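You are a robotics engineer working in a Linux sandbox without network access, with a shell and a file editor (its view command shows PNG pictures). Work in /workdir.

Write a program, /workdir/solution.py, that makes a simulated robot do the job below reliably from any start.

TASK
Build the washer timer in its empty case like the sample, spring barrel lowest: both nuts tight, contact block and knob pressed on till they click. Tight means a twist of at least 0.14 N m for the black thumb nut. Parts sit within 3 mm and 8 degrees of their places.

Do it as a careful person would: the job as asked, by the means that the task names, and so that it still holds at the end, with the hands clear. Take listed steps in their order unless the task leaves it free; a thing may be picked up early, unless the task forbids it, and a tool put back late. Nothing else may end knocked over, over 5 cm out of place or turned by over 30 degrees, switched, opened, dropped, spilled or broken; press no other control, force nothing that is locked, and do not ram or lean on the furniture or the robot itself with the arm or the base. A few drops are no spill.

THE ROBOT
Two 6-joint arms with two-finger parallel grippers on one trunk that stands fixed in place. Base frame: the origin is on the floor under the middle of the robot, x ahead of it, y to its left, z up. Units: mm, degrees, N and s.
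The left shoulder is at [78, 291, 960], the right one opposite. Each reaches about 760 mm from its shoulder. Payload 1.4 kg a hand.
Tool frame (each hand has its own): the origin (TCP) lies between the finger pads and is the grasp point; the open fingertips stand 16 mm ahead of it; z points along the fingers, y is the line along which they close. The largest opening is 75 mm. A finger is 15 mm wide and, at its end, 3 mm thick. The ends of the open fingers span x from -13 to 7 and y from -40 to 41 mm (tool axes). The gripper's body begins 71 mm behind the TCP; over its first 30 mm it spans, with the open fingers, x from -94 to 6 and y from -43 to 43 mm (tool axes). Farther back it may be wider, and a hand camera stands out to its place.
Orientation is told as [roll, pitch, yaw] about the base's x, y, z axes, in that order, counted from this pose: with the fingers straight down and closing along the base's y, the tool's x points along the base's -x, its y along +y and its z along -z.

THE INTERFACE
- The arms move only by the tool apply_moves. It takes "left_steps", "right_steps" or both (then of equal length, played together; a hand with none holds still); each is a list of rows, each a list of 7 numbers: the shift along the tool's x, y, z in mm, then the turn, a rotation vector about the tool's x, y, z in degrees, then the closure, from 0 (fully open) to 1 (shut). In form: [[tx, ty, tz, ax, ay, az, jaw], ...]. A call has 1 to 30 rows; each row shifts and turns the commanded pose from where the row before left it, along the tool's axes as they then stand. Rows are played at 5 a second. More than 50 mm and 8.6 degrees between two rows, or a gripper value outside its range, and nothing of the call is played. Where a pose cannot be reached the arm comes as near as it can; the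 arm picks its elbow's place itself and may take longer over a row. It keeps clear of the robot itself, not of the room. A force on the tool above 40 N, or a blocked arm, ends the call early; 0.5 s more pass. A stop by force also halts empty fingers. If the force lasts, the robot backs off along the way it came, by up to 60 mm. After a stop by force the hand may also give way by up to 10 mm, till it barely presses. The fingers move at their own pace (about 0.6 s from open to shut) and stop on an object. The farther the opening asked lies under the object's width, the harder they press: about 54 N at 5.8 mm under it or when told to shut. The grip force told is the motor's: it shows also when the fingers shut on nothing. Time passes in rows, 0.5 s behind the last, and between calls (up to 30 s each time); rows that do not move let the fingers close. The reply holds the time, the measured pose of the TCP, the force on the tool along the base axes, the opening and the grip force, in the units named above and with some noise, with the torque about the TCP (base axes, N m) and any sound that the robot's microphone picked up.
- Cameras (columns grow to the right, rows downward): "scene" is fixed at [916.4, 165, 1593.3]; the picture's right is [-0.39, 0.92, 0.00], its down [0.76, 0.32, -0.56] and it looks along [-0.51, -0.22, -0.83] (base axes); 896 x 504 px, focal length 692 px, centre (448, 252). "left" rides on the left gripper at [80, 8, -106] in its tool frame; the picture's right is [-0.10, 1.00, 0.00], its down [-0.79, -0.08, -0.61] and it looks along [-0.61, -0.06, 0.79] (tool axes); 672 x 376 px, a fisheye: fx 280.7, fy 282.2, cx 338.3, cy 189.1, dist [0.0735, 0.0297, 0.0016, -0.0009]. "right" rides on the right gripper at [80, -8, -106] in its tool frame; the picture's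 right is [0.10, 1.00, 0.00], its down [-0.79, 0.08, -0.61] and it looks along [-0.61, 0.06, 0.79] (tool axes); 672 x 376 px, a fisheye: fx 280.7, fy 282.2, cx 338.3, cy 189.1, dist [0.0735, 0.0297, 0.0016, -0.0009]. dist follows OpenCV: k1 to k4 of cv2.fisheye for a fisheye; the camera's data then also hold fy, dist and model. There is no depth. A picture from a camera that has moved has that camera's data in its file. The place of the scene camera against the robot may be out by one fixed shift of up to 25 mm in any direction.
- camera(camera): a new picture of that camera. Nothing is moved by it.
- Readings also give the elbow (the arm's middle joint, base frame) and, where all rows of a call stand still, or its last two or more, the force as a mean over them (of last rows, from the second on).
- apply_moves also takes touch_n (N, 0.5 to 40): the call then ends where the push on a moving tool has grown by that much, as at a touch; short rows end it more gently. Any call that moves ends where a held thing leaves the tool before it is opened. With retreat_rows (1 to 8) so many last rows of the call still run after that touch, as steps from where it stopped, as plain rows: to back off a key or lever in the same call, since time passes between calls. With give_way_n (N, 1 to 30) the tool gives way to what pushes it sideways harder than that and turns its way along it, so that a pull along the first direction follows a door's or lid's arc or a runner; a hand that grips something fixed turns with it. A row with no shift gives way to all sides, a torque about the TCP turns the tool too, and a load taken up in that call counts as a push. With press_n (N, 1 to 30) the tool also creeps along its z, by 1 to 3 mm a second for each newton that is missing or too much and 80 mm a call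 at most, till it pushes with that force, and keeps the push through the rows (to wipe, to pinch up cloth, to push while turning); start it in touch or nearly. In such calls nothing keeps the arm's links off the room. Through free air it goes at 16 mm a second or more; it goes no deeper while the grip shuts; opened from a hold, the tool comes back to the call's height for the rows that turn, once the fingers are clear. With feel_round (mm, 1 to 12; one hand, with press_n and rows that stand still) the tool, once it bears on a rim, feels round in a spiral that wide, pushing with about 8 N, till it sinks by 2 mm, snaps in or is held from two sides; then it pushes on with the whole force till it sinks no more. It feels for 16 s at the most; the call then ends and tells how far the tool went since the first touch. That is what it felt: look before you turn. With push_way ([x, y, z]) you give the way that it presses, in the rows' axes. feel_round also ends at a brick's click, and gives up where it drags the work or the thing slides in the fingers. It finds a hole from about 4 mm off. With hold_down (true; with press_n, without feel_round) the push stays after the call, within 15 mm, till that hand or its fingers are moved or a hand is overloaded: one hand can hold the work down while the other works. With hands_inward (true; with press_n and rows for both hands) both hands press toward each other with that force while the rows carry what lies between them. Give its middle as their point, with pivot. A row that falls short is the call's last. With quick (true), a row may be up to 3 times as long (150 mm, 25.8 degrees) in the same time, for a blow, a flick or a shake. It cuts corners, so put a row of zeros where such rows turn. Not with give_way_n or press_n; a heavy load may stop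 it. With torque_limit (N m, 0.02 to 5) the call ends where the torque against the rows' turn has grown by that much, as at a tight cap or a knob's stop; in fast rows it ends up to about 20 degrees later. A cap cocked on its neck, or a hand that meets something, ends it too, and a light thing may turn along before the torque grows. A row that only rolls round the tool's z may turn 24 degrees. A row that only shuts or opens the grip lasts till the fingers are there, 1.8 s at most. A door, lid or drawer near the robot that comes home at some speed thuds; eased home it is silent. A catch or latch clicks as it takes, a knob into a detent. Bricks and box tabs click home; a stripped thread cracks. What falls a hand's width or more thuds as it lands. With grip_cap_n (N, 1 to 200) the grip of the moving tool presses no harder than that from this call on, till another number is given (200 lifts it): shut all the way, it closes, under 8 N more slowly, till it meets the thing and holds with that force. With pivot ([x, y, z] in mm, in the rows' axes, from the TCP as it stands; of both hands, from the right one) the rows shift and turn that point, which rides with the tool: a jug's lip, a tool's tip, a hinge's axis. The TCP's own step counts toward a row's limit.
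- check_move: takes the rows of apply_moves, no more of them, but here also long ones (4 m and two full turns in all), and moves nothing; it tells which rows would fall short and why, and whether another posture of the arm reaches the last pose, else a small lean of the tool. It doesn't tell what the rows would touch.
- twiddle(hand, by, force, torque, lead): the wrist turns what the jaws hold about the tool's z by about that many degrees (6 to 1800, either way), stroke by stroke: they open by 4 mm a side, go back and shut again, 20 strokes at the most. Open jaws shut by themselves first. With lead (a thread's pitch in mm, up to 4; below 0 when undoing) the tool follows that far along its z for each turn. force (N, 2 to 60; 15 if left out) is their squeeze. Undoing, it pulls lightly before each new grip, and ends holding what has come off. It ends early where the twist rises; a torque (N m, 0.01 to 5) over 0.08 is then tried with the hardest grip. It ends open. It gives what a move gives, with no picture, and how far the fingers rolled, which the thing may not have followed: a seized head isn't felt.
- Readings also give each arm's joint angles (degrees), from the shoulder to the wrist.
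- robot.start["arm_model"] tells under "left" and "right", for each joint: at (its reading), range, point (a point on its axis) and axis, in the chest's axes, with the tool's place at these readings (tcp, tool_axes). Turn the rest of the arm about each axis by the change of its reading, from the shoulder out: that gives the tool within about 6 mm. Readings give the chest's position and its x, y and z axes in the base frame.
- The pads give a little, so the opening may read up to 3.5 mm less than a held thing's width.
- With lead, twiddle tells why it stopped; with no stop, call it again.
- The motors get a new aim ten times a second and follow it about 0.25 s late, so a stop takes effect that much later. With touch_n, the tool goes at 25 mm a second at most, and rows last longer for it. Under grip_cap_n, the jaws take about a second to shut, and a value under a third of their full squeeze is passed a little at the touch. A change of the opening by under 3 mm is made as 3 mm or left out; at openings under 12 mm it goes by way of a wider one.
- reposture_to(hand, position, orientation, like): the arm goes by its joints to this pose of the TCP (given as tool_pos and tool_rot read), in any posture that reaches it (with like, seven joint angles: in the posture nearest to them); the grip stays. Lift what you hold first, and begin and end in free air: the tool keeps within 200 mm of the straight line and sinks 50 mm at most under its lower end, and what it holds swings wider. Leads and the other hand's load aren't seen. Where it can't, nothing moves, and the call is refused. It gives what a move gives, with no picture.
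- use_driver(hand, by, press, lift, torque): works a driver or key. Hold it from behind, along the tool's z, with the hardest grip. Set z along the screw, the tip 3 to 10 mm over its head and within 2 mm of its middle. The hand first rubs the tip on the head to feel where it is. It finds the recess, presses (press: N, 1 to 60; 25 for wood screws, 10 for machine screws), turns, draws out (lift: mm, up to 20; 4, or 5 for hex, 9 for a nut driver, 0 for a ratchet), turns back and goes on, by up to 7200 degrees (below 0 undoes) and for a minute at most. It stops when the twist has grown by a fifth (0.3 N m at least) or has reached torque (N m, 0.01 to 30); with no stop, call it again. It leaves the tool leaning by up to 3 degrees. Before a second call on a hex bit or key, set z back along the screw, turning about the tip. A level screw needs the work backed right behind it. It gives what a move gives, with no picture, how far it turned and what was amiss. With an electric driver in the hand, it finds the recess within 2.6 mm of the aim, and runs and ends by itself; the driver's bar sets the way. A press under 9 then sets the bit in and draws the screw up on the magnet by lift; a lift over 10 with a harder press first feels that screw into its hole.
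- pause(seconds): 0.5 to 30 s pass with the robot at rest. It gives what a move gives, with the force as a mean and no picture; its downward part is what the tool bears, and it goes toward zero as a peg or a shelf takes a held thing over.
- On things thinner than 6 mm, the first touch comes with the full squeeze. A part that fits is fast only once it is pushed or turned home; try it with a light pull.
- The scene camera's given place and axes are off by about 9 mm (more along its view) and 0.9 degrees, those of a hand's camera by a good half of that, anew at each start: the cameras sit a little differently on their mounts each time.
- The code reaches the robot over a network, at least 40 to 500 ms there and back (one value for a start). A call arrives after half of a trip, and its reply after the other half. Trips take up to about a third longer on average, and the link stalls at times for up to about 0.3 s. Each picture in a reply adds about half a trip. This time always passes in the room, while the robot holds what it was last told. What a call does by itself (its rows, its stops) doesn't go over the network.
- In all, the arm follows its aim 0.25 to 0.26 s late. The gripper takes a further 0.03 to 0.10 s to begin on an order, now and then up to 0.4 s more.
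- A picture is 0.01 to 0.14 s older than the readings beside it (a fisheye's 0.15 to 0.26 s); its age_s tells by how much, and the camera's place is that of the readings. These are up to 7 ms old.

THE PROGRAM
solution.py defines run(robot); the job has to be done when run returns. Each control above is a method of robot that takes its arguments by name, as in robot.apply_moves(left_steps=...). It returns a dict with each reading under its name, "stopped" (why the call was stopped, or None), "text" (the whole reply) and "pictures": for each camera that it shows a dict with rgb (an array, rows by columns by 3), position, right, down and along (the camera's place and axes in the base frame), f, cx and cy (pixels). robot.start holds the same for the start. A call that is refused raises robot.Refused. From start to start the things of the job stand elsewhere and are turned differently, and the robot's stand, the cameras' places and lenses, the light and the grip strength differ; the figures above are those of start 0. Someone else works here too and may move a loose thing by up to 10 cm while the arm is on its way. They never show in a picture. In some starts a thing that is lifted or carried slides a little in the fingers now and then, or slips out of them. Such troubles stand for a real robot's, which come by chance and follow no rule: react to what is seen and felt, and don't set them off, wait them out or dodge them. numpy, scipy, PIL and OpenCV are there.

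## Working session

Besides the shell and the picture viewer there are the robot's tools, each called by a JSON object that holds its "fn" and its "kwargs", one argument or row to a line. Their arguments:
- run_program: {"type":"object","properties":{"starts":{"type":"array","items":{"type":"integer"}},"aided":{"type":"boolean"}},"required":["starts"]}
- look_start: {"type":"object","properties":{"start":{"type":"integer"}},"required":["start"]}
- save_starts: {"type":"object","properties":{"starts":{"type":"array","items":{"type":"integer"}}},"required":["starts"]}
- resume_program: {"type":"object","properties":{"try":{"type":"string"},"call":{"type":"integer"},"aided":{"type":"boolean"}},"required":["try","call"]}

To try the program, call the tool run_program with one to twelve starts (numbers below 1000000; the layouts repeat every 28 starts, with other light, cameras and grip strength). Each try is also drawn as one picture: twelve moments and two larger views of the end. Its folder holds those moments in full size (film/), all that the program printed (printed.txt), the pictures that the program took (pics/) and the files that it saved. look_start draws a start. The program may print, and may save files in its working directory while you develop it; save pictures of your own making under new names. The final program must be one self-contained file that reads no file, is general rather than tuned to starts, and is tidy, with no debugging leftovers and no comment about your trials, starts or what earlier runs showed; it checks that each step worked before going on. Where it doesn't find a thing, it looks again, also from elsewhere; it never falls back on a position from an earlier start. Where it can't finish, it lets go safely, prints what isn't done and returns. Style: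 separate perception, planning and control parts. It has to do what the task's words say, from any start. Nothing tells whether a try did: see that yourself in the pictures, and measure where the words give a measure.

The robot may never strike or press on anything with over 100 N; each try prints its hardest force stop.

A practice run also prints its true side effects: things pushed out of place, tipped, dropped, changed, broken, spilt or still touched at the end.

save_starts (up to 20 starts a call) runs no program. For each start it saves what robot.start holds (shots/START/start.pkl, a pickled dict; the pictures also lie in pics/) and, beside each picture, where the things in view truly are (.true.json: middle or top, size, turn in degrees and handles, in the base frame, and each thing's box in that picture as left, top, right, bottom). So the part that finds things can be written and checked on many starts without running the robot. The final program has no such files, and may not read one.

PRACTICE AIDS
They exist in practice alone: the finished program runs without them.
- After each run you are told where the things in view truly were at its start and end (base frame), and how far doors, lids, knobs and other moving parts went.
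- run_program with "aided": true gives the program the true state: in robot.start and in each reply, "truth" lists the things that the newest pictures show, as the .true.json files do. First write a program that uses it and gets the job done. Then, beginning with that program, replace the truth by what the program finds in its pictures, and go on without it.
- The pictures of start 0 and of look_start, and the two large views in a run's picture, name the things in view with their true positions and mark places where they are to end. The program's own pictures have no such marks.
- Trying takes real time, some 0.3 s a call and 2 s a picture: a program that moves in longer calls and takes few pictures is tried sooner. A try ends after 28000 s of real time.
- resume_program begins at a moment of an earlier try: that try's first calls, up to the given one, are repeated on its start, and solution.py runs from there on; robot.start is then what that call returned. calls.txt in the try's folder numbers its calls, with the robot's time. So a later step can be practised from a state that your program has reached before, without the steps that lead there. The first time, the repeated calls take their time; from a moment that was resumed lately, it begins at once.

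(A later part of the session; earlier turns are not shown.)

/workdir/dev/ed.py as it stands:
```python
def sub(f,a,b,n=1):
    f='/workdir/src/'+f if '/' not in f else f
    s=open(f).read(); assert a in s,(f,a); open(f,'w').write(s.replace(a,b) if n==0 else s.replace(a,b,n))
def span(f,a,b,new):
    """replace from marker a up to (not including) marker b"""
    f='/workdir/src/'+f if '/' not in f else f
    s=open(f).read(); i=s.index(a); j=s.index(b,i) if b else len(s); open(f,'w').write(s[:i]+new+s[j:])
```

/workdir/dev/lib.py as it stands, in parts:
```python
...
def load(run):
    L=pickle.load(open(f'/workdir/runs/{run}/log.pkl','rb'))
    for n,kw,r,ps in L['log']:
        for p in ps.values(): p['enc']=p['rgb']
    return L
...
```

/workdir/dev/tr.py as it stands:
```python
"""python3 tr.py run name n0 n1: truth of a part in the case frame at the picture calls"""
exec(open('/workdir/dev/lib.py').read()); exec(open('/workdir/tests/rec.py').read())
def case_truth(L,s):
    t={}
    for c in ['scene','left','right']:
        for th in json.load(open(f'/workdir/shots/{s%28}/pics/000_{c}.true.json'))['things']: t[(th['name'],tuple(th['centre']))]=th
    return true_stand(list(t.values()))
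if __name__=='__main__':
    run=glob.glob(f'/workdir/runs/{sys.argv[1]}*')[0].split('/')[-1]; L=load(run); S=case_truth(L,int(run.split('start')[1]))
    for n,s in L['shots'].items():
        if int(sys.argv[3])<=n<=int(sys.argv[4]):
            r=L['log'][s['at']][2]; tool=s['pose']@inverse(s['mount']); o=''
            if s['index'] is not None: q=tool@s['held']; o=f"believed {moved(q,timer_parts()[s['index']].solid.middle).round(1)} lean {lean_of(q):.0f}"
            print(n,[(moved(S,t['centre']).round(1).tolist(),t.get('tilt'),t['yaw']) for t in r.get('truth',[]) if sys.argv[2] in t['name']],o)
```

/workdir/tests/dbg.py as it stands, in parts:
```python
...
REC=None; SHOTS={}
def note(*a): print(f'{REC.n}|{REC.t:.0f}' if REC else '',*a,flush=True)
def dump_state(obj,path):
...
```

{"fn": "run_program", "kwargs": {
  "starts": [4,5,14,20,21,9],
  "aided": true
}}

```text
start 4: the program ran to its end; ended at 1415 s after 705 calls; force stops 0; side effects: none; picture: runs/021_start4/film.png
truly, at the start (base frame, mm): spring barrel middle [388.0, 239.0, 746.0], turned -118.0 degrees; white gear middle [370.0, 305.0, 744.0], turned -122.0 degrees; yellow gear middle [524.0, 6.0, 745.0], turned 68.0 degrees; blue gear middle [375.0, 379.0, 742.0], turned -136.0 degrees; brass gear middle [501.0, 222.0, 743.0], turned 178.0 degrees; switch cam middle [297.0, 285.0, 739.0], turned -111.0 degrees; timer top plate middle [651.0, -105.0, 750.0], turned -45.0 degrees; contact block middle [423.0, 175.0, 744.0], turned 105.0 degrees; black thumb nut middle [414.0, 83.0, 744.0], turned 37.0 degrees; black thumb nut middle [649.0, 29.0, 744.0], turned 30.0 degrees; timer knob middle [483.0, 98.0, 747.0], turned 166.0 degrees; fan cord middle [608.0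, 414.0, 742.0]; block battery middle [699.0, 232.0, 744.0], turned 125.0 degrees
truly, at the end (base frame, mm): spring barrel middle [573.0, 123.0, 761.0], turned -129.0 degrees; white gear middle [620.0, 87.0, 762.0], turned 161.0 degrees; yellow gear middle [597.0, 91.0, 767.0], turned 75.0 degrees; blue gear middle [602.0, 116.0, 772.0], turned -163.0 degrees; brass gear middle [573.0, 123.0, 775.0], turned 168.0 degrees; switch cam middle [573.0, 123.0, 784.0], turned 169.0 degrees; timer top plate middle [588.0, 108.0, 793.0], turned -45.0 degrees; contact block middle [548.0, 98.0, 768.0], turned 135.0 degrees; black thumb nut middle [631.0, 65.0, 801.0], turned -39.0 degrees; black thumb nut middle [649.0, 29.0, 744.0], turned 30.0 degrees; timer knob middle [473.0, 29.0, 747.0], turned 143.0 degrees; soldering gun cord middle [283.0, 677.0, 758.0]
truly, parts that move: power strip switch turns from -12 (shut) to 12 (open) degrees: 12 at the start, 12 to 12 on the way, 12 at the end
he thumb nut
647|1228      cam rejected 0.97/71 s6
650|1240      cam 0.76/696 s0 [0.1 -0.1 0.0]
650|1240 search thumb[-26.0 -97.0 0.0] knob[-137.0 26.0 0.0]
650|1240 == thumb nut right 16 [-26.0 -97.0 0.0] 45/10 [0.0 60.0 56.7] 45/0 4.5
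652|1250      cam 0.74/962 s61 [2.3 -0.2 14.5]
652|1250    sight 0.60 [12.0 -1.0 0.0]
652|1250    fit 0.71/70 sink 0.3 [0.5 -0.2 0.0] [-13.5 -98.2 0.0] lean 0
the thumb nut lies elsewhere
653|1253   short [0.0 2.2 -5.2 4.1 0.1 0.0]
655|1256   short [0.1 1.0 -3.7 2.4 0.1 0.0]
no hand can take the thumb nut
661|1272      cam rejected 0.99/75 s7
664|1284      cam 0.81/673 s2 [0.4 -0.2 -0.2]
664|1284 search thumb[-26.0 -97.0 0.0] knob[-137.0 26.0 0.0]
664|1284 == thumb nut right 15 [-26.0 -97.0 0.0] 45/10 [0.0 60.0 56.7] 45/0 4.5
666|1294      cam 0.73/992 s55 [-3.7 1.3 -8.8]
666|1294    sight 0.61 [12.0 -1.0 0.0]
666|1294    fit 0.69/70 sink 0.3 [1.2 -0.2 0.0] [-12.8 -98.2 0.0] lean 0
the thumb nut lies elsewhere
667|1297   short [0.0 -0.3 -2.6 1.7 0.1 0.1]
669|1300   short [0.0 -1.0 -2.8 2.2 -0.1 0.1]
671|1302   short [0.0 0.6 -6.3 2.7 -0.3 -0.1]
the right arm did not get where it was sent
no hand can take the thumb nut
678|1319      cam rejected 0.97/73 s4
681|1331      cam 0.81/680 s2 [0.8 -0.4 0.6]
681|1331 search thumb[-26.0 -97.0 0.0] knob[-137.0 26.0 0.0]
681|1331 == thumb nut PULL right 16 [-26.0 -97.0 0.0] 50/-5 [-83.7 7.3 0.0]
683|1341      cam 0.69/870 s28 [-1.5 0.7 -6.5]
683|1341    sight 0.60 [12.0 0.0 0.0]
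683|1341    fit 0.82/71 sink 0.3 [0.8 -1.0 0.0] [-13.1 -98.0 0.0] lean 0
the thumb nut lies elsewhere
no hand can take the thumb nut
688|1358      cam rejected 0.97/71 s6
691|1370      cam 0.85/604 s0 [0.0 -0.3 0.4]
694|1381      cam rejected 0.94/49 s2
696|1387      cam 0.75/442 s1 [0.3 -0.3 -0.2]
698|1391      cam 0.94/191 s5 [0.8 -0.8 -0.9]
698|1391 search thumb? knob[-137.0 26.0 0.0]
the thumb nut is nowhere to be seen
700|1396 search thumb[-12.0 -98.0 0.0] knob[-137.0 26.0 0.0]
no hand can take the thumb nut
701|1396 search thumb[-199.0 81.0 -3.0] knob[-137.0 26.0 0.0]
701|1396 == thumb nut left 3 [-199.0 81.0 -3.0] 10/-70 [0.0 60.0 56.7] 10/-60 12.0
703|1406      cam 0.80/403 s0 [-0.4 -0.2 -0.3]
703|1406    sight 0.12 [4.0 -20.0 0.0]
703|1406    fit 0.19/71 sink 0.6 [-0.6 -4.3 0.0] [-195.6 56.7 -3.0] lean 0
703|1406    sight 0.11 [4.0 -21.0 0.0]
703|1406    fit 0.19/71 sink 0.6 [-0.6 -3.3 0.0] [-195.6 56.7 -3.0] lean 0
the thumb nut is not where it was seen
not done: thumb nut, knob
705|1415 END pics 188

start 5: the program ran to its end; ended at 640 s after 298 calls; force stops 0; side effects: none; picture: runs/021_start5/film.png
truly, at the start (base frame, mm): spring barrel middle [299.0, 292.0, 743.0], turned -45.0 degrees; white gear middle [391.0, 328.0, 742.0], turned -179.0 degrees; yellow gear middle [482.0, 90.0, 745.0], turned 3.0 degrees; blue gear middle [541.0, 6.0, 745.0], turned 16.0 degrees; brass gear middle [486.0, 204.0, 743.0], turned 129.0 degrees; switch cam middle [664.0, -26.0, 742.0], turned -104.0 degrees; timer top plate middle [687.0, -141.0, 750.0], turned -45.0 degrees; contact block middle [387.0, 94.0, 744.0], turned -91.0 degrees; black thumb nut middle [429.0, 168.0, 744.0], turned -80.0 degrees; black thumb nut middle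 [364.0, 159.0, 744.0], turned -27.0 degrees; timer knob middle [338.0, 256.0, 744.0], turned 140.0 degrees; soldering gun plug middle [278.0, 596.0, 773.0], turned -54.0 degrees; power strip switch middle [304.0, 615.0, 765.0], turned to 12.0 degrees (shut -12.0, open 12.0); fan cord middle [643.0, 379.0, 742.0]; soldering gun cord middle [318.0, 642.0, 758.0]; power strip middle [342.0, 643.0, 748.0], turned -54.0 degrees
truly, at the end (base frame, mm): spring barrel middle [608.0, 87.0, 761.0], turned -135.0 degrees; white gear middle [655.0, 52.0, 762.0], turned 179.0 degrees; yellow gear middle [633.0, 56.0, 767.0], turned 2.0 degrees; blue gear middle [637.0, 81.0, 772.0], turned 27.0 degrees; brass gear middle [608.0, 88.0, 775.0], turned 120.0 degrees; switch cam middle [663.0, -27.0, 742.0], turned -103.0 degrees; timer top plate middle [687.0, -141.0, 750.0], turned -45.0 degrees; contact block middle [387.0, 94.0, 744.0], turned -91.0 degrees; black thumb nut middle [429.0, 168.0, 744.0], turned -80.0 degrees; black thumb nut middle [364.0, 159.0, 744.0], turned -27.0 degrees; timer knob middle [338.0, 256.0, 744.0], turned 140.0 degrees; soldering gun plug middle [278.0, 596.0, 773.0], turned -54.0 degrees; power strip switch middle [304.0, 615.0, 765.0], turned to 12.0 degrees (shut -12.0, open 12.0); soldering gun cord middle [318.0, 642.0, 758.0]; power strip middle [342.0, 643.0, 748.0], turned -54.0 degrees; steel cap middle [507.0, 611.0, 743.0], turned -45.0 degrees
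truly, parts that move: power strip switch turns from -12 (shut) to 12 (open) degrees: 12 at the start, 12 to 12 on the way, 12 at the end
899 s4 [-0.2 -0.4 -0.3]
262|574    fit 0.18/68 sink 0.2 [0.4 0.9 0.3] [-42.8 -97.2 0.0] lean 0
the switch cam has shifted
263|577 == switch cam PULL right 17 [-42.9 -97.6 -0.0] 47/0 [-84.0 0.0 0.0]
265|583      cam 0.71/1026 s4 [0.5 -0.3 -0.0]
265|583    sight 0.68 [0.0 0.0 0.0]
265|583    fit 0.65/85 sink 0.2 [-0.1 0.3 0.0] [-43.0 -97.3 -0.0] lean 0
267|585      cam 0.69/817 s8 [-0.1 0.4 -0.7]
267|585    fit 0.15/67 sink 0.2 [0.4 -0.7 0.7] [-42.8 -97.6 0.0] lean 0
the switch cam has shifted
268|587 == switch cam PULL right 18 [-43.0 -97.3 -0.0] 47/-5 [-56.8 5.0 0.0]
271|592      cam 0.70/1078 s6 [-0.6 0.1 -0.7]
271|592    sight 0.68 [-0.0 0.0 0.0]
271|592    fit 0.69/83 sink 0.2 [0.5 0.3 0.0] [-42.5 -97.0 -0.0] lean 0
273|595      cam 0.68/893 s9 [-0.4 0.7 0.5]
273|595    fit 0.18/67 sink 0.2 [0.6 -1.4 -0.5] [-42.4 -97.8 -0.0] lean 0
the switch cam has shifted
274|597 == switch cam PULL right 18 [-42.5 -97.0 -0.0] 47/-5 [-56.8 5.0 0.0]
276|601      cam 0.71/954 s5 [0.4 -0.4 0.4]
276|601    sight 0.68 [0.0 -0.0 0.0]
276|601    fit 0.63/83 sink 0.2 [-0.2 -0.2 -0.0] [-42.7 -97.2 -0.0] lean 0
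278|604      cam 0.71/986 s8 [0.2 -0.2 0.8]
278|604    fit 0.21/67 sink 0.2 [-0.4 -0.1 -0.8] [-42.9 -97.6 -0.0] lean 0
279|606   deepen 6.9
281|607      cam 0.68/771 s3 [-0.0 0.3 -0.3]
281|607    fit 0.08/40 sink 0.2 [-1.2 -0.3 0.3] [-44.1 -97.5 0.0] lean 0
the switch cam has shifted
282|610 == switch cam PULL right 18 [-42.7 -97.2 -0.0] 47/-5 [-56.8 5.0 0.0]
284|614      cam 0.70/976 s6 [-0.7 0.1 -0.9]
284|614    sight 0.69 [0.0 -0.0 0.0]
284|614    fit 0.71/84 sink 0.2 [0.2 -0.0 0.0] [-42.5 -97.2 0.0] lean 0
286|616      cam 0.71/965 s16 [0.7 -0.1 1.2]
286|616    fit 0.24/67 sink 0.2 [-0.9 -0.2 -1.2] [-42.7 -97.5 -0.0] lean 0
287|619   deepen 3.4
289|620      cam 0.65/799 s9 [0.2 0.4 0.4]
289|620    fit 0.07/44 sink 0.2 [-0.8 -0.4 -0.4] [-43.3 -97.5 -0.0] lean 0
the switch cam has shifted
290|622 == switch cam PULL right 18 [-42.5 -97.2 0.0] 47/-5 [-56.8 5.0 0.0]
292|626      cam 0.69/993 s4 [0.2 -0.7 0.0]
292|626    sight 0.68 [0.0 -0.0 0.0]
292|626    fit 0.69/83 sink 0.2 [-0.2 0.2 -0.0] [-42.7 -97.1 -0.0] lean 0
294|629      cam 0.68/1007 s15 [-0.3 0.4 -1.2]
294|629    fit 0.25/71 sink 0.2 [0.8 -0.7 1.1] [-42.3 -97.4 0.0] lean 0
296|631      cam 0.66/772 s26 [0.2 -0.1 1.4]
296|631    fit 0.00/33 sink 0.2 [2.9 -1.7 -1.4] [-39.2 -99.1 -0.0] lean 0
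the switch cam has shifted
not done: switch cam, contact block, top plate, thumb nut, thumb nut, knob
298|640 END pics 96

start 14: the program ran to its end; ended at 1573 s after 574 calls; force stops 0; side effects: none; picture: runs/021_start14/film.png
truly, at the start (base frame, mm): spring barrel middle [566.0, -27.0, 746.0], turned -26.0 degrees; white gear middle [379.0, 159.0, 745.0], turned 115.0 degrees; yellow gear middle [468.0, 31.0, 745.0], turned 158.0 degrees; blue gear middle [361.0, 308.0, 744.0], turned 31.0 degrees; brass gear middle [467.0, 190.0, 743.0], turned -54.0 degrees; switch cam middle [384.0, 369.0, 739.0], turned 34.0 degrees; timer top plate middle [651.0, -105.0, 750.0], turned -45.0 degrees; contact block middle [448.0, 341.0, 744.0], turned -73.0 degrees; black thumb nut middle [347.0, 225.0, 744.0], turned -43.0 degrees; black thumb nut middle [692.0, 106.0, 744.0], turned -129.0 degrees; timer knob middle [410.0, 250.0, 747.0], turned 22.0 degrees
truly, at the end (base frame, mm): timer knob middle [411.0, 249.0, 747.0], turned 22.0 degrees; soldering gun plug middle [242.0, 632.0, 773.0], turned -54.0 degrees; power strip switch middle [268.0, 650.0, 765.0], turned to 12.0 degrees (shut -12.0, open 12.0); soldering gun cord middle [282.0, 677.0, 758.0]; power strip middle [307.0, 679.0, 748.0], turned -54.0 degrees; red analogue probe middle [422.0, 753.0, 784.0], turned -116.0 degrees; steel cap middle [472.0, 647.0, 743.0], turned -45.0 degrees; red multimeter probe middle [250.0, 838.0, 739.0], turned 115.0 degrees; black analogue probe middle [371.0, 836.0, 784.0], turned 167.0 degrees; paper scrap middle [389.0, 840.0, 780.0], its own corners [[354.0, 827.0, 780.0], [392.0, 803.0, 780.0], [425.0, 853.0, 780.0], [387.0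, 878.0, 780.0]], 100% lying open; white connector middle [375.0, 870.0, 786.0], turned -45.0 degrees
truly, parts that move: power strip switch turns from -12 (shut) to 12 (open) degrees: 12 at the start, 12 to 12 on the way, 12 at the end
humb nut left 4 [105.0 321.0 -3.0] 25/0 [0.0 60.0 56.7] 25/-60 12.0
510|1359      cam rejected 1.00/28 s1
510|1359    sight 0.03 [7.0 -7.0 0.0]
510|1359    fit 0.25/71 sink 1.0 [1.0 0.1 0.0] [113.0 314.1 -3.0] lean 0
510|1359    sight 0.12 [-35.0 44.0 0.0]
510|1359    fit 0.17/72 sink 1.0 [-0.8 2.2 0.0] [69.3 367.2 -3.0] lean 0
the thumb nut is not where it was seen
515|1372      cam rejected 0.96/70 s1
518|1384      cam 0.83/610 s1 [-0.1 0.1 -0.1]
521|1396      cam rejected 0.90/49 s0
523|1402      cam 0.72/487 s3 [-0.4 0.8 -0.6]
523|1402 search thumb[71.0 -74.0 0.0] knob[-104.0 406.0 -3.0]
no hand can take the thumb nut
525|1409 search thumb[66.0 341.0 -3.0] knob[-104.0 405.0 -3.0]
525|1409 == thumb nut left 3 [66.0 341.0 -3.0] 15/-20 [0.0 60.0 56.7] 15/-60 12.0
527|1414      cam 0.75/424 s2 [-0.7 -0.4 -0.4]
527|1414    sight 0.12 [5.0 13.0 0.0]
527|1414    fit 0.15/71 sink 0.5 [0.7 -0.9 0.0] [71.7 353.1 -3.0] lean 0
527|1414    sight 0.13 [-56.0 -21.0 0.0]
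527|1414    fit 0.20/73 sink 0.5 [3.4 -3.2 0.0] [13.5 316.8 -3.0] lean 0
the thumb nut is not where it was seen
532|1427      cam rejected 0.97/71 s2
535|1439      cam 0.84/619 s1 [-0.1 0.1 -0.1]
535|1439 search thumb[-13.0 -60.0 15.0] knob[-104.0 405.0 -3.0]
no hand can take the thumb nut
539|1453      cam rejected 0.97/75 s1
542|1465      cam 0.84/620 s0 [-0.0 -0.1 0.1]
545|1477      cam rejected 0.94/48 s1
547|1482      cam 0.72/495 s1 [-0.2 0.4 -0.6]
549|1486      cam 0.91/187 s3 [1.1 -0.2 0.4]
549|1486 search thumb? knob[-104.0 406.0 -3.0]
the thumb nut is nowhere to be seen
553|1498      cam 0.91/108 s1 [-0.2 -0.4 -0.3]
556|1510      cam 0.85/597 s0 [-0.1 0.0 -0.0]
559|1522      cam rejected 0.92/48 s0
561|1528      cam 0.74/483 s4 [0.0 1.0 -0.7]
561|1528 search thumb[72.0 -74.0 0.0] knob[-97.0 398.0 -3.0]
no hand can take the thumb nut
565|1541      cam rejected 0.97/75 s3
568|1553      cam 0.85/602 s2 [0.2 0.0 0.1]
568|1553 search thumb[-13.0 -60.0 15.0] knob[-104.0 404.0 -3.0]
no hand can take the thumb nut
570|1561 search thumb[110.0 316.0 -3.0] knob[-104.0 404.0 -3.0]
570|1561 == thumb nut left 4 [110.0 316.0 -3.0] 30/0 [0.0 60.0 56.7] 30/-60 12.0
572|1566      cam rejected 0.93/30 s1
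572|1566    sight 0.03 [0.0 -2.0 0.0]
572|1566    fit 0.20/70 sink 0.9 [0.9 0.9 0.0] [110.9 314.9 -3.0] lean 0
572|1566    sight 0.13 [-40.0 34.0 0.0]
572|1566    fit 0.12/71 sink 0.9 [0.9 -0.4 0.0] [70.9 349.6 -3.0] lean 0
the thumb nut is not where it was seen
not done: thumb nut, knob
574|1573 END pics 153

start 20: the program ran to its end; ended at 906 s after 321 calls; force stops 1, the hardest at 40 N; side effects: none; picture: runs/021_start20/film.png
truly, at the start (base frame, mm): spring barrel middle [355.0, 169.0, 743.0], turned -142.0 degrees; white gear middle [440.0, -130.0, 745.0], turned 128.0 degrees; yellow gear middle [399.0, -59.0, 745.0], turned -79.0 degrees; blue gear middle [498.0, -178.0, 745.0], turned 135.0 degrees; brass gear middle [497.0, -40.0, 743.0], turned -41.0 degrees; switch cam middle [505.0, 72.0, 742.0], turned -60.0 degrees; timer top plate middle [651.0, -317.0, 750.0], turned -45.0 degrees; contact block middle [565.0, -208.0, 744.0], turned -142.0 degrees; black thumb nut middle [359.0, 13.0, 744.0], turned 54.0 degrees; black thumb nut middle [632.0, -190.0, 744.0], turned -88.0 degrees; timer knob middle [252.0, 130.0, 744.0], turned 18.0 degrees; soldering gun plug middle [242.0, 420.0, 773.0], turned -54.0 degrees; power strip switch middle [268.0, 438.0, 765.0], turned to 12.0 degrees (shut -12.0, open 12.0); fan cord middle [607.0, 202.0, 742.0]; soldering gun cord middle [282.0, 465.0, 758.0]
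truly, at the end (base frame, mm): spring barrel middle [573.0, -89.0, 761.0], turned -176.0 degrees; white gear middle [620.0, -125.0, 762.0], turned 89.0 degrees; yellow gear middle [597.0, -121.0, 767.0], turned -80.0 degrees; blue gear middle [601.0, -96.0, 772.0], turned -165.0 degrees; brass gear middle [573.0, -88.0, 775.0], turned -42.0 degrees; switch cam middle [573.0, -89.0, 784.0], turned -61.0 degrees; timer top plate middle [651.0, -317.0, 750.0], turned -45.0 degrees; contact block middle [565.0, -208.0, 744.0], turned -142.0 degrees; black thumb nut middle [359.0, 13.0, 744.0], turned 54.0 degrees; black thumb nut middle [632.0, -190.0, 744.0], turned -88.0 degrees; timer knob middle [252.0, 130.0, 744.0], turned 18.0 degrees; soldering gun plug middle [242.0, 420.0, 773.0], turned -54.0 degrees; power strip switch middle [268.0, 438.0, 765.0], turned to 12.0 degrees (shut -12.0, open 12.0); soldering gun cord middle [282.0, 465.0, 758.0]; power strip middle [307.0, 467.0, 748.0], turned -54.0 degrees; red analogue probe middle [422.0, 541.0, 784.0], turned -116.0 degrees
truly, parts that move: power strip switch turns from -12 (shut) to 12 (open) degrees: 12 at the start, 12 to 12 on the way, 12 at the end; red clip jaw turns from 0 (shut) to 28 (open) degrees: -0 at the start, -0 to -0 on the way, -0 at the end
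0] knob[-70.0 402.0 -3.0]
the switch cam is nowhere to be seen
234|581      cam 0.87/738 s0 [0.3 0.2 0.1]
236|585      cam 0.79/685 s1 [0.5 -0.3 0.1]
239|596      cam rejected 0.00/0 s0
242|608      cam 0.86/917 s1 [-0.4 0.1 -0.1]
245|621      cam 0.82/249 s1 [0.0 0.2 0.0]
245|621 search switc? conta[-93.0 -71.0 6.0] top p[-106.0 -195.0 10.0] thumb[-30.0 -91.0 0.0] thumb[-79.0 245.0 0.0] knob[-70.0 402.0 -3.0]
the switch cam is nowhere to be seen
249|637      cam 0.87/736 s0 [0.1 -0.2 -0.1]
251|641      cam 0.77/689 s0 [0.1 -0.2 0.0]
254|652      cam rejected 0.00/0 s0
257|664      cam 0.85/917 s1 [0.1 0.1 -0.0]
260|676      cam 0.81/225 s1 [0.0 -0.1 0.1]
260|676 search switc? conta[-93.0 -71.0 6.0] top p[-106.0 -195.0 10.0] thumb[-29.0 -91.0 0.0] thumb[-79.0 245.0 0.0] knob[-70.0 402.0 -3.0]
the switch cam is nowhere to be seen
264|693      cam 0.89/737 s0 [0.1 -0.2 -0.0]
266|697      cam 0.78/687 s0 [-0.2 0.1 -0.2]
269|708      cam rejected 0.00/0 s0
272|720      cam 0.86/914 s1 [0.1 -0.0 0.2]
275|732      cam 0.81/217 s1 [0.1 0.1 -0.0]
275|732 search switc? conta[-93.0 -71.0 6.0] top p[-106.0 -195.0 10.0] thumb[-30.0 -91.0 0.0] thumb[-79.0 245.0 0.0] knob[-70.0 402.0 -3.0]
the switch cam is nowhere to be seen
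279|749      cam 0.87/731 s0 [0.2 -0.2 0.2]
281|752      cam 0.78/684 s0 [-0.1 -0.4 0.2]
284|764      cam rejected 0.00/0 s0
287|776      cam 0.86/923 s3 [-0.0 0.5 -0.1]
290|788      cam 0.81/233 s0 [0.1 -0.1 0.0]
290|788 search switc? conta[-93.0 -71.0 6.0] top p[-106.0 -195.0 10.0] thumb[-30.0 -91.0 0.0] thumb[-79.0 245.0 0.0] knob[-70.0 402.0 -3.0]
the switch cam is nowhere to be seen
294|805      cam 0.87/741 s0 [0.1 -0.1 -0.1]
296|808      cam 0.77/688 s0 [0.1 0.1 -0.0]
299|819      cam rejected 0.00/0 s0
302|831      cam 0.86/886 s0 [-0.2 -0.1 0.2]
305|844      cam 0.83/225 s2 [-0.2 -0.1 0.1]
305|844 search switc? conta[-93.0 -71.0 6.0] top p[-106.0 -195.0 10.0] thumb[-30.0 -91.0 0.0] thumb[-79.0 245.0 0.0] knob[-70.0 402.0 -3.0]
the switch cam is nowhere to be seen
309|860      cam 0.89/739 s0 [0.3 0.2 -0.0]
311|864      cam 0.79/692 s4 [0.9 1.1 0.1]
314|875      cam rejected 0.00/0 s0
317|887      cam 0.86/898 s6 [-0.5 -1.0 0.0]
320|899      cam 0.83/224 s1 [0.2 0.1 -0.1]
320|899 search switc? conta[-93.0 -71.0 6.0] top p[-106.0 -195.0 10.0] thumb[-30.0 -91.0 0.0] thumb[-79.0 245.0 0.0] knob[-70.0 402.0 -3.0]
the switch cam is nowhere to be seen
not done: switch cam, contact block, top plate, thumb nut, thumb nut, knob
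321|906 END pics 119

start 21: the program ran to its end; ended at 406 s after 203 calls; force stops 0; side effects: none; picture: runs/021_start21/film.png
truly, at the start (base frame, mm): spring barrel middle [286.0, -174.0, 746.0], turned -3.0 degrees; white gear middle [413.0, -258.0, 745.0], turned -3.0 degrees; yellow gear middle [408.0, -188.0, 745.0], turned -21.0 degrees; blue gear middle [346.0, -290.0, 745.0], turned -58.0 degrees; brass gear middle [278.0, -12.0, 740.0], turned 76.0 degrees; switch cam middle [192.0, -439.0, 742.0], turned 91.0 degrees; timer top plate middle [236.0, -585.0, 750.0], turned -90.0 degrees; contact block middle [228.0, -102.0, 744.0], turned -128.0 degrees; black thumb nut middle [352.0, -484.0, 744.0], turned 62.0 degrees; black thumb nut middle [415.0, -382.0, 744.0], turned 113.0 degrees; timer knob middle [379.0, -45.0, 744.0], turned 19.0 degrees; soldering gun plug middle [468.0, 226.0, 773.0], turned -99.0 degrees; power strip switch middle [500.0, 220.0, 765.0], turned to 12.0 degrees (shut -12.0, open 12.0); soldering gun cord middle [529.0, 229.0, 758.0]; power strip middle [547.0, 213.0, 748.0], turned -99.0 degrees; block battery middle [509.0, -380.0, 744.0], turned 80.0 degrees
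truly, at the end (base frame, mm): spring barrel middle [342.0, -368.0, 761.0], turned -52.0 degrees; white gear middle [350.0, -427.0, 762.0], turned -114.0 degrees; yellow gear middle [337.0, -407.0, 767.0], turned -76.0 degrees; blue gear middle [357.0, -393.0, 772.0], turned 84.0 degrees; brass gear middle [342.0, -368.0, 775.0], turned 2.0 degrees; switch cam middle [192.0, -439.0, 742.0], turned 91.0 degrees; timer top plate middle [236.0, -585.0, 750.0], turned -90.0 degrees; contact block middle [228.0, -102.0, 744.0], turned -128.0 degrees; black thumb nut middle [352.0, -484.0, 744.0], turned 62.0 degrees; black thumb nut middle [415.0, -382.0, 744.0], turned 113.0 degrees; timer knob middle [379.0, -45.0, 744.0], turned 19.0 degrees; block battery middle [509.0, -440.0, 744.0], turned 100.0 degrees
truly, parts that move: power strip switch turns from -12 (shut) to 12 (open) degrees: 12 at the start, 12 to 12 on the way, 12 at the end
/88 sink 0.4 [-0.1 0.2 0.4] [-150.2 -49.2 -0.0] lean 0
the switch cam has shifted
172|355 == switch cam right 5 [-149.9 -49.1 -0.0] -10/-60 [0.0 22.0 41.7] -10/100 12.0
174|357      cam 0.82/461 s0 [-0.0 0.1 0.1]
174|357    sight 0.36 [0.0 -0.0 0.0]
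174|357    fit 0.59/87 sink 0.4 [0.1 -0.1 -0.0] [-149.7 -49.3 -0.0] lean 0
176|360      cam 0.83/443 s2 [-0.1 0.3 -0.1]
176|360    fit 0.00/88 sink 0.4 [-0.0 0.0 0.1] [-149.9 -49.0 -0.0] lean 0
the switch cam has shifted
177|362 == switch cam right 5 [-149.7 -49.3 -0.0] -10/-60 [0.0 22.0 41.7] -10/100 12.0
179|365      cam 0.83/457 s1 [-0.1 -0.2 0.0]
179|365    sight 0.56 [0.0 0.0 0.0]
179|365    fit 0.59/87 sink 0.4 [-0.1 0.3 0.0] [-149.8 -48.9 -0.0] lean 0
181|368      cam 0.83/443 s1 [0.0 -0.1 -0.1]
181|368    fit 0.00/88 sink 0.4 [-0.0 0.0 0.1] [-149.8 -48.9 -0.0] lean 0
the switch cam has shifted
182|370 == switch cam right 5 [-149.8 -48.9 -0.0] -10/-60 [0.0 22.0 41.7] -10/100 12.0
184|373      cam 0.82/450 s1 [0.2 0.1 0.2]
184|373    sight 0.42 [0.0 0.0 0.0]
184|373    fit 0.66/87 sink 0.4 [-0.1 -0.1 0.0] [-150.0 -49.0 -0.0] lean 0
186|376      cam 0.84/443 s1 [-0.1 0.0 -0.2]
186|376    fit 0.00/89 sink 0.4 [-0.1 0.1 0.2] [-150.1 -48.9 -0.0] lean 0
the switch cam has shifted
187|378 == switch cam right 5 [-150.0 -49.0 -0.0] -10/-60 [0.0 22.0 41.7] -10/100 12.0
189|381      cam 0.82/451 s2 [0.2 0.2 0.3]
189|381    sight 0.35 [0.0 0.0 0.0]
189|381    fit 0.53/87 sink 0.4 [-0.1 0.1 0.0] [-150.0 -48.9 0.0] lean 0
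191|384      cam 0.84/440 s1 [-0.2 -0.2 -0.3]
191|384    fit 0.00/88 sink 0.4 [-0.1 0.1 0.3] [-150.3 -49.0 0.0] lean 0
the switch cam has shifted
192|386 == switch cam right 5 [-150.0 -48.9 0.0] -10/-60 [0.0 22.0 41.7] -10/100 12.0
194|389      cam 0.82/453 s2 [0.1 0.4 0.3]
194|389    sight 0.38 [1.0 0.0 0.0]
194|389    fit 0.61/87 sink 0.4 [-0.7 -0.3 -0.0] [-149.7 -49.2 -0.0] lean 0
196|391      cam 0.82/442 s1 [-0.0 -0.2 -0.3]
196|391    fit 0.00/88 sink 0.4 [-0.1 0.1 0.3] [-149.8 -49.2 -0.0] lean 0
the switch cam has shifted
197|394 == switch cam right 5 [-149.7 -49.2 -0.0] -10/-60 [0.0 22.0 41.7] -10/100 12.0
199|397      cam 0.82/451 s2 [0.2 0.4 0.3]
199|397    sight 0.38 [0.0 0.0 0.0]
199|397    fit 0.54/87 sink 0.4 [0.0 -0.1 0.0] [-149.7 -49.3 -0.0] lean 0
201|399      cam 0.83/441 s2 [-0.1 -0.3 -0.4]
201|399    fit 0.00/88 sink 0.4 [-0.1 0.1 0.3] [-149.9 -49.5 0.0] lean 0
the switch cam has shifted
not done: switch cam, contact block, top plate, thumb nut, thumb nut, knob
203|405 END pics 66

start 9: the program ran to its end; ended at 853 s after 369 calls; force stops 0; side effects: none; picture: runs/021_start9/film.png
truly, at the start (base frame, mm): spring barrel middle [270.0, 276.0, 743.0], turned -57.0 degrees; white gear middle [334.0, 355.0, 742.0], turned 19.0 degrees; yellow gear middle [632.0, 96.0, 745.0], turned -54.0 degrees; blue gear middle [407.0, 53.0, 745.0], turned -157.0 degrees; brass gear middle [473.0, 158.0, 743.0], turned -37.0 degrees; switch cam middle [355.0, 276.0, 742.0], turned -67.0 degrees; timer top plate middle [613.0, -141.0, 750.0], turned -41.0 degrees; contact block middle [297.0, 115.0, 744.0], turned -24.0 degrees; black thumb nut middle [373.0, 227.0, 744.0], turned 156.0 degrees; black thumb nut middle [450.0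, 219.0, 744.0], turned -69.0 degrees; timer knob middle [368.0, 139.0, 747.0], turned -174.0 degrees; fan cord middle [572.0, 379.0, 742.0]; block battery middle [663.0, 197.0, 744.0], turned 125.0 degrees; soldering gun plug middle [207.0, 597.0, 773.0], turned -54.0 degrees
truly, at the end (base frame, mm): white gear middle [584.0, 52.0, 762.0], turned 11.0 degrees; yellow gear middle [561.0, 56.0, 767.0], turned 17.0 degrees; blue gear middle [565.0, 81.0, 772.0], turned -166.0 degrees; brass gear middle [537.0, 88.0, 775.0], turned -44.0 degrees; switch cam middle [351.0, 272.0, 751.0], turned -113.0 degrees; timer top plate middle [613.0, -141.0, 750.0], turned -41.0 degrees; contact block middle [297.0, 115.0, 744.0], turned -24.0 degrees; black thumb nut middle [373.0, 227.0, 744.0], turned 156.0 degrees; black thumb nut middle [450.0, 219.0, 744.0], turned -69.0 degrees; timer knob middle [368.0, 139.0, 747.0], turned -174.0 degrees; soldering gun plug middle [207.0, 597.0, 773.0], turned -54.0 degrees; power strip switch middle [233.0, 615.0, 765.0], turned to 12.0 degrees (shut -12.0, open 12.0); soldering gun cord middle [247.0, 642.0, 758.0]; power strip middle [271.0, 644.0, 748.0], turned -54.0 degrees; red analogue probe middle [387.0, 718.0, 784.0], turned -116.0 degrees; thermostat middle [478.0, 640.0, 790.0], turned -10.0 degrees
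truly, parts that move: power strip switch turns from -12 (shut) to 12 (open) degrees: 12 at the start, 12 to 12 on the way, 12 at the end
7.0 0.0]
the switch cam is nowhere to be seen
303|624      cam rejected 0.94/79 s0
306|636      cam 0.76/820 s0 [0.1 -0.0 0.0]
306|636 search switc[123.0 200.0 -3.0] conta[-137.0 215.0 6.0] top p[-108.0 -194.0 10.0] thumb[31.0 176.0 0.0] thumb[-19.0 236.0 0.0] knob[-84.0 177.0 0.0]
307|645 == switch cam left 17 [123.0 200.0 -3.0] 50/0 [0.0 22.0 41.7] 50/-80 12.0
309|650      cam 0.73/100 s1 [0.7 -0.5 -0.0]
309|650    sight 0.06 [7.0 15.0 0.0]
309|650    fit 0.15/81 sink 0.3 [-0.6 0.3 -0.0] [129.4 215.3 -3.0] lean 0
309|650    sight 0.13 [26.0 -2.0 0.0]
309|650    fit 0.22/75 sink 0.3 [1.1 -0.0 0.0] [150.1 198.0 -3.0] lean 0
the switch cam is not where it was seen
314|665      cam rejected 0.96/74 s1
316|677   short [-0.1 -1.9 3.3 -1.1 0.6 -0.2]
319|679      cam 0.76/669 s1 [-0.2 0.1 -0.1]
322|690      cam rejected 0.97/37 s0
324|696      cam 0.78/630 s1 [0.2 -0.3 -0.1]
326|699      cam 0.89/227 s1 [0.5 0.1 0.3]
326|699 search switc? conta[-137.0 215.0 6.0] top p[-108.0 -193.0 10.0] thumb[31.0 176.0 0.0] thumb[-18.0 236.0 0.0] knob[-84.0 177.0 0.0]
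the switch cam is nowhere to be seen
330|713      cam rejected 0.96/71 s1
333|724      cam 0.77/824 s2 [-0.0 -0.1 -0.2]
333|724 search switc[124.0 200.0 -3.0] conta[-137.0 215.0 6.0] top p[-108.0 -194.0 10.0] thumb[31.0 176.0 0.0] thumb[-19.0 236.0 0.0] knob[-84.0 177.0 0.0]
no hand can take the switch cam
337|742      cam rejected 0.96/74 s0
340|754      cam 0.75/819 s1 [-0.0 -0.1 0.0]
343|765      cam rejected 0.95/37 s1
345|770      cam 0.82/640 s0 [0.2 0.1 -0.3]
347|774      cam 0.90/242 s1 [0.2 0.1 -0.0]
347|774 search switc? conta[-137.0 215.0 6.0] top p[-108.0 -194.0 10.0] thumb[31.0 176.0 0.0] thumb[-19.0 236.0 0.0] knob[-84.0 177.0 0.0]
the switch cam is nowhere to be seen
351|787      cam rejected 0.95/71 s1
354|799      cam 0.76/823 s3 [0.1 0.2 0.1]
354|799 search switc[124.0 198.0 -3.0] conta[-137.0 215.0 6.0] top p[-108.0 -194.0 10.0] thumb[31.0 176.0 0.0] thumb[-18.0 236.0 0.0] knob[-84.0 177.0 0.0]
no hand can take the switch cam
358|817      cam rejected 0.94/76 s0
361|828      cam 0.77/818 s7 [0.1 -0.4 0.0]
364|839      cam rejected 0.89/37 s0
366|845      cam 0.77/618 s0 [0.2 0.0 -0.1]
368|848      cam 0.92/218 s1 [0.1 0.3 0.1]
368|848 search switc? conta[-137.0 215.0 6.0] top p[-108.0 -194.0 10.0] thumb[31.0 176.0 0.0] thumb[-19.0 236.0 0.0] knob[-84.0 177.0 0.0]
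the switch cam is nowhere to be seen
not done: switch cam, contact block, top plate, thumb nut, thumb nut, knob
369|853 END pics 120
```

```bash
cd /workdir; python3 - <<'E'
import sys; sys.path.insert(0,'dev')
from ed import *
sub('/workdir/tests/dbg.py',"def note(*a): print(f'{REC.n}|{REC.t:.0f}' if REC else '',*a,flush=True)","""NOTES=open('notes.txt','a')
_print=print
def note(*a): _print(f'{REC.n}|{REC.t:.0f}' if REC else '',*a,flush=True,file=NOTES)
def print(*a):
    note('>>',*a); _print(REC.n if REC else '',*a)""")
E
for s in 20 9; do echo "#### $s"; awk '/checkpoint switch cam/{p=1} p' runs/021_start$s/printed.txt | head -48 | cut -c1-200; done; cat dev/show.py
```

```text
#### 20
116|211 checkpoint switch cam
120|228      cam 0.88/820 s1 [1.1 0.1 -0.4]
122|231      cam 0.80/656 s2 [-0.2 -0.9 0.2]
122|231 search switc[65.0 184.0 0.0] conta[-93.0 -71.0 6.0] top p[-106.0 -195.0 10.0] thumb[-30.0 -91.0 0.0] thumb[-79.0 245.0 0.0] knob[-70.0 402.0 -3.0]
122|231 == switch cam right 4 [65.0 184.0 0.0] 25/-10 [0.0 22.0 41.7] 25/-10 12.0
124|236      cam 0.72/370 s3 [-1.3 0.0 -1.1]
124|236    sight 0.63 [1.0 0.0 0.0]
124|236    fit 0.69/85 sink 0.3 [-0.0 0.1 -0.3] [66.0 184.1 -0.3] lean 3
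126|238      cam 0.77/332 s3 [0.5 -0.0 0.4]
126|238    fit 0.63/83 sink 0.3 [0.1 -0.6 -0.2] [66.6 183.4 -0.0] lean 4
128|240      cam 0.70/287 s3 [0.3 0.1 0.1]
128|240    fit 0.49/84 sink 0.3 [-0.3 0.6 -0.5] [66.6 184.1 -0.4] lean 3
128|240   at grip: ahead 2.2 aside 0.9 deep 0.0 open 57
129|242   shut 23.6 56.9
132|246      cam 0.85/1146 s2 [-0.6 1.0 -0.0]
132|246    held 0.34,0.34/65 [-0.3 0.2 -0.2 -0.0 0.0 0.0] 
134|248      cam 0.84/1140 s23 [1.0 -0.8 0.4]
134|248    held 0.39,0.39/65 [-0.0 0.1 -0.0 -0.0 0.0 0.0] 
134|248   hover [-0.1 -3.3 4.0 -0.1 -0.1 -0.2]
135|251   peck [1.9 0.6 -8.8 1.1 -0.8 -4.3]
137|254   lowered [1.5 0.6 -0.4 0.2 -0.3 0.4]
140|257      cam rejected 0.71/1146 s684
140|257   check 0.30/57 height 11.1 lean 0 0.0 0.0 0.0 0.3 0.3 0.2 0.2 0.1
140|257 == switch cam right 4 [0.0 22.0 52.8] 25/-20 [0.0 22.0 41.7] 25/-10 12.0
142|261      cam 0.83/962 s6 [0.6 -0.5 0.8]
142|261    sight 0.38 [-11.0 3.0 0.0]
142|261    fit 0.47/74 sink 0.3 [1.0 -0.9 0.0] [-10.0 24.1 52.8] lean 0
144|264      cam 0.80/1119 s33 [-1.9 0.6 -2.0]
144|264    fit 0.14/75 sink 0.3 [-0.6 0.1 -0.0] [-12.5 24.9 50.7] lean 0
the switch cam has shifted
145|266 == switch cam right 4 [-10.0 24.1 52.8] 25/-20 [0.0 22.0 41.7] 25/-10 12.0
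147|268      cam 0.85/1047 s19 [1.2 -0.5 0.9]
147|268    sight 0.34 [-2.0 1.0 0.0]
147|268    fit 0.41/72 sink 0.3 [1.1 -0.4 0.0] [-10.9 24.7 52.8] lean 0
147|268    sight 0.34 [-2.0 1.0 0.0]
147|268    fit 0.41/72 sink 0.3 [1.1 -0.4 0.0] [-10.9 24.7 52.8] lean 0
the switch cam is not where it was seen
152|286      cam 0.88/753 s0 [0.5 -0.0 -0.2]
154|289      cam 0.78/697 s2 [-0.1 -0.9 0.2]
158|303      cam 0.82/883 s2 [-10.7 -2.8 -11.4]
160|307      cam 0.72/858 s14 [-5.4 -1.3 2.1]
162|313      cam 0.70/764 s4 [2.2 0.2 1.6]
162|313 mount [2.1 0.2 10.8 0.1 -0.2 -0.5] 0.8636363636363636
164|318      cam rejected 0.00/0 s0
167|330      cam 0.85/891 s2 [-0.0 0.3 -0.1]
170|342      cam 0.82/251 s2 [0.4 -1.4 -0.8]
170|342 search switc? conta[-93.0 -71.0 6.0] top p[-106.0 -195.0 10.0] thumb[-30.0 -91.0 0.0] thumb[-79.0 245.0 0.0] knob[-70.0 402.0 -3.0]
the switch cam is nowhere to be seen
#### 9
134|222 checkpoint switch cam
134|222 == switch cam left 3 [5.0 284.0 0.0] 15/-60 [0.0 22.0 41.7] 15/-70 12.0
136|228      cam 0.93/159 s0 [0.5 0.1 -0.1]
136|228    sight 0.62 [-0.0 0.0 0.0]
136|228    fit 0.66/83 sink 0.3 [-0.3 0.2 -0.1] [4.7 284.2 -0.1] lean 1
138|230      cam 0.91/84 s2 [-0.6 0.3 -0.0]
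138|230    fit 0.57/85 sink 0.3 [0.8 -0.5 0.1] [4.9 284.0 -0.0] lean 2
140|232      cam rejected 0.68/78 s1
140|232    fit 0.37/83 sink 0.4 [-0.8 1.0 -0.1] [4.2 285.1 -0.2] lean 2
140|232   at grip: ahead 0.5 aside 1.5 deep 1.3 open 57
141|233   shut 24.1 54.1
144|240      cam 0.76/846 s0 [-0.2 0.0 -0.2]
144|240    held 0.00,0.22/61 [0.2 0.1 3.1 -0.0 -0.4 0.0] SLID
146|242      cam 0.77/752 s12 [0.2 -0.5 0.6]
146|242    held 0.22,0.20/58 [-0.1 0.1 -0.0 -0.0 -0.0 0.0] 
146|242   hover [-2.0 -0.1 3.3 -0.2 0.4 -0.1]
148|246   peck [-2.2 -0.2 3.3 -0.1 0.4 -0.1]
151|249      cam 0.76/774 s0 [0.0 -0.0 -0.0]
151|249    held 0.21,0.20/49 [0.1 0.0 0.1 -0.0 0.0 0.0] 
151|249   hover [0.6 0.6 7.0 0.1 -0.2 0.1]
153|253   peck [-0.9 -0.2 3.0 0.1 -0.4 0.9]
156|256      cam 0.78/773 s1 [0.1 0.1 0.0]
156|256    held 0.25,0.26/55 [0.1 0.0 0.0 -0.0 -0.0 0.0] 
156|256   hover [0.1 -1.2 7.6 -0.2 -0.2 0.1]
158|260   peck [-1.2 -1.4 3.5 -0.0 -0.8 -1.8]
161|263      cam 0.77/760 s28 [0.0 1.0 -0.6]
161|263    held 0.18,0.19/55 [-0.0 0.0 -0.0 0.0 -0.0 0.0] 
161|263   hover [-1.9 -0.5 5.6 0.1 0.2 -0.1]
163|267   peck [-2.7 0.2 2.7 0.3 0.7 -0.7]
166|270      cam 0.78/760 s8 [-0.4 0.3 -0.1]
166|270    held 0.25,0.23/59 [-0.1 -0.0 -0.1 0.0 -0.0 -0.0] 
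166|270   hover [-1.6 -0.4 4.2 0.0 -0.0 -0.0]
168|274   peck [0.4 -1.1 2.4 -0.1 -0.3 -0.8]
171|277      cam 0.77/772 s23 [0.6 -0.9 0.2]
171|277    held 0.23,0.27/57 [0.1 0.0 0.0 -0.0 -0.0 0.0] 
171|277   hover [0.8 -0.2 8.1 -0.1 -0.4 -0.1]
173|281   peck [-4.3 0.7 2.8 0.2 -0.5 -0.6]
176|284      cam 0.77/752 s12 [-0.5 0.3 -0.2]
176|284    held 0.17,0.17/57 [-0.2 0.0 -0.1 -0.0 -0.0 0.0] 
176|284   hover [-2.2 0.6 4.1 -0.0 0.4 -0.1]
178|288   peck [0.5 -0.5 2.2 -0.1 0.7 0.8]
181|291      cam 0.76/753 s29 [0.4 -0.8 0.8]
181|291    held 0.23,0.28/58 [0.2 0.0 0.1 -0.0 0.0 -0.0] 
181|291   hover [1.1 -1.5 2.8 -0.2 0.3 -0.3]
183|295   peck [2.4 0.5 3.3 0.5 -0.8 -4.2]
186|298      cam 0.77/763 s15 [-0.1 0.6 -0.5]
186|298    held 0.22,0.23/53 [0.0 0.0 0.0 -0.0 -0.0 0.0] 
186|298   hover [-0.1 -0.0 5.6 0.2 -0.0 -0.3]
"""python3 show.py run n1 n2 ... [--part k] [--half 70] [--scale 4]: overlay of the models on the logged pictures"""
exec(open('/workdir/dev/lib.py').read())
import argparse
ap=argparse.ArgumentParser(); ap.add_argument('run'); ap.add_argument('n',type=int,nargs='+'); ap.add_argument('--part',type=int,default=None)
ap.add_argument('--half',type=int,default=70); ap.add_argument('--scale',type=float,default=3); ap.add_argument('--cols',type=int,default=3); ap.add_argument('--full',action='store_true'); ap.add_argument('--plain',action='store_true')
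a=ap.parse_args()
run=glob.glob(f'/workdir/runs/{a.run}*')[0].split('/')[-1]
L=load(run); P=timer_parts(); ims=[]
for n in a.n:
    s=L['shots'][n]; name,kw,r,ps=L['log'][s['at']]
    pic=picture_of(list(ps.values())[0]); pic.pose=s['pose']
    tool=pic.pose@inverse(s['mount'])
    poses=list(s['parts'])
    if s['index'] is not None: poses[s['index']]=tool@s['held']
    k=a.part if a.part is not None else s['index']
    bodies=FURNITURE+[(p.solid,q) for p,q in zip(P,poses) if q is not None]
    c=pic.pixels(moved(poses[k],P[k].solid.middle)) if k is not None else pic.pixels(moved(tool,FINGERTIP))
    box=None if a.full else (c[0]-a.half,c[1]-a.half,c[0]+a.half,c[1]+a.half)
    pic.hide_hand(s['mount'],s['opening'])
    im=draw(pic,[],a.scale,box)
    if not a.plain:
        o=outline_of(pic,(CASE,BENCH),HERE,bodies); im=draw(pic,pic.pixels(o.points),a.scale,box,im,(0,255,255))
        for p,q in zip(P,poses):
            if q is not None:
                o=outline_of(pic,[p.solid],q,HOUSINGS+bodies,tops_only=True)
                if len(o.points): im=draw(pic,pic.pixels(moved(q,o.points)),a.scale,box,im,(255,0,0))
    ims.append(label(im,n))
sheet(ims,a.cols)
```

```bash
cd /workdir/dev; python3 show.py 021_start9 140 144 146 151 156 166 --part 5 --half 60 --scale 3.5; python3 tr.py 021_start9 cam 138 160 | cut -c1-200; python3 - <<'E'
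from lib import *
L=load('021_start20')
for i in range(134,143):
    n,kw,r,ps=L['log'][i]
    print(i+1,n,r.get('time_s'),r.get('right_tool_pos'),r.get('right_tool_rot'),len(kw.get('right_steps',[])),[(k,np.round(p['position'],1),p.get('age_s')) for k,p in ps.items()], r['text'][:100] if n=='camera' else '')
E
```

```text
138 [([6.3, 282.6, 4.0], 0, -67.0)] 
140 [([6.3, 282.6, 4.0], 0, -67.0)] 
144 [([2.8, 23.1, 109.0], 87, -115.0)] believed [ 1.1 23.7 99.5] lean 0
146 [([1.4, 23.1, 81.0], 86, -112.0)] believed [-0.8 23.8 74.9] lean 0
151 [([2.8, 20.3, 85.0], 87, -114.0)] believed [ 0.7 21.7 78.5] lean 0
156 [([0.7, 21.0, 85.0], 87, -114.0)] believed [-1.2 21.6 79.1] lean 0
135 apply_moves 250.7 [570.1, -88.9, 816.5] [1.4, -20.8, 31.7] 9 [] 
136 apply_moves 252.3 [569.9, -88.1, 805.9] [0.6, -20.4, 36.5] 5 [] 
137 apply_moves 253.8 [570.3, -89.1, 798.8] [0.2, -20.4, 36.9] 5 [] 
138 apply_moves 255.0 [570.0, -89.4, 797.2] [0.0, -20.2, 36.9] 1 [] 
139 apply_moves 256.9 [570.2, -90.2, 842.0] [-0.1, -19.9, 36.9] 6 [] 
140 camera None None None 0 [('right', array([ 487.3, -163.1,  917.2]), 0.247)] taken
141 apply_moves 261.4 [570.1, -89.0, 859.0] [0.0, -25.7, 26.5] 9 [] 
142 camera None None None 0 [('right', array([ 468.5, -148.8,  920.2]), 0.238)] taken
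143 apply_moves 263.5 [560.8, -95.1, 820.0] [0.4, -25.7, 26.5] 6 [] 
```

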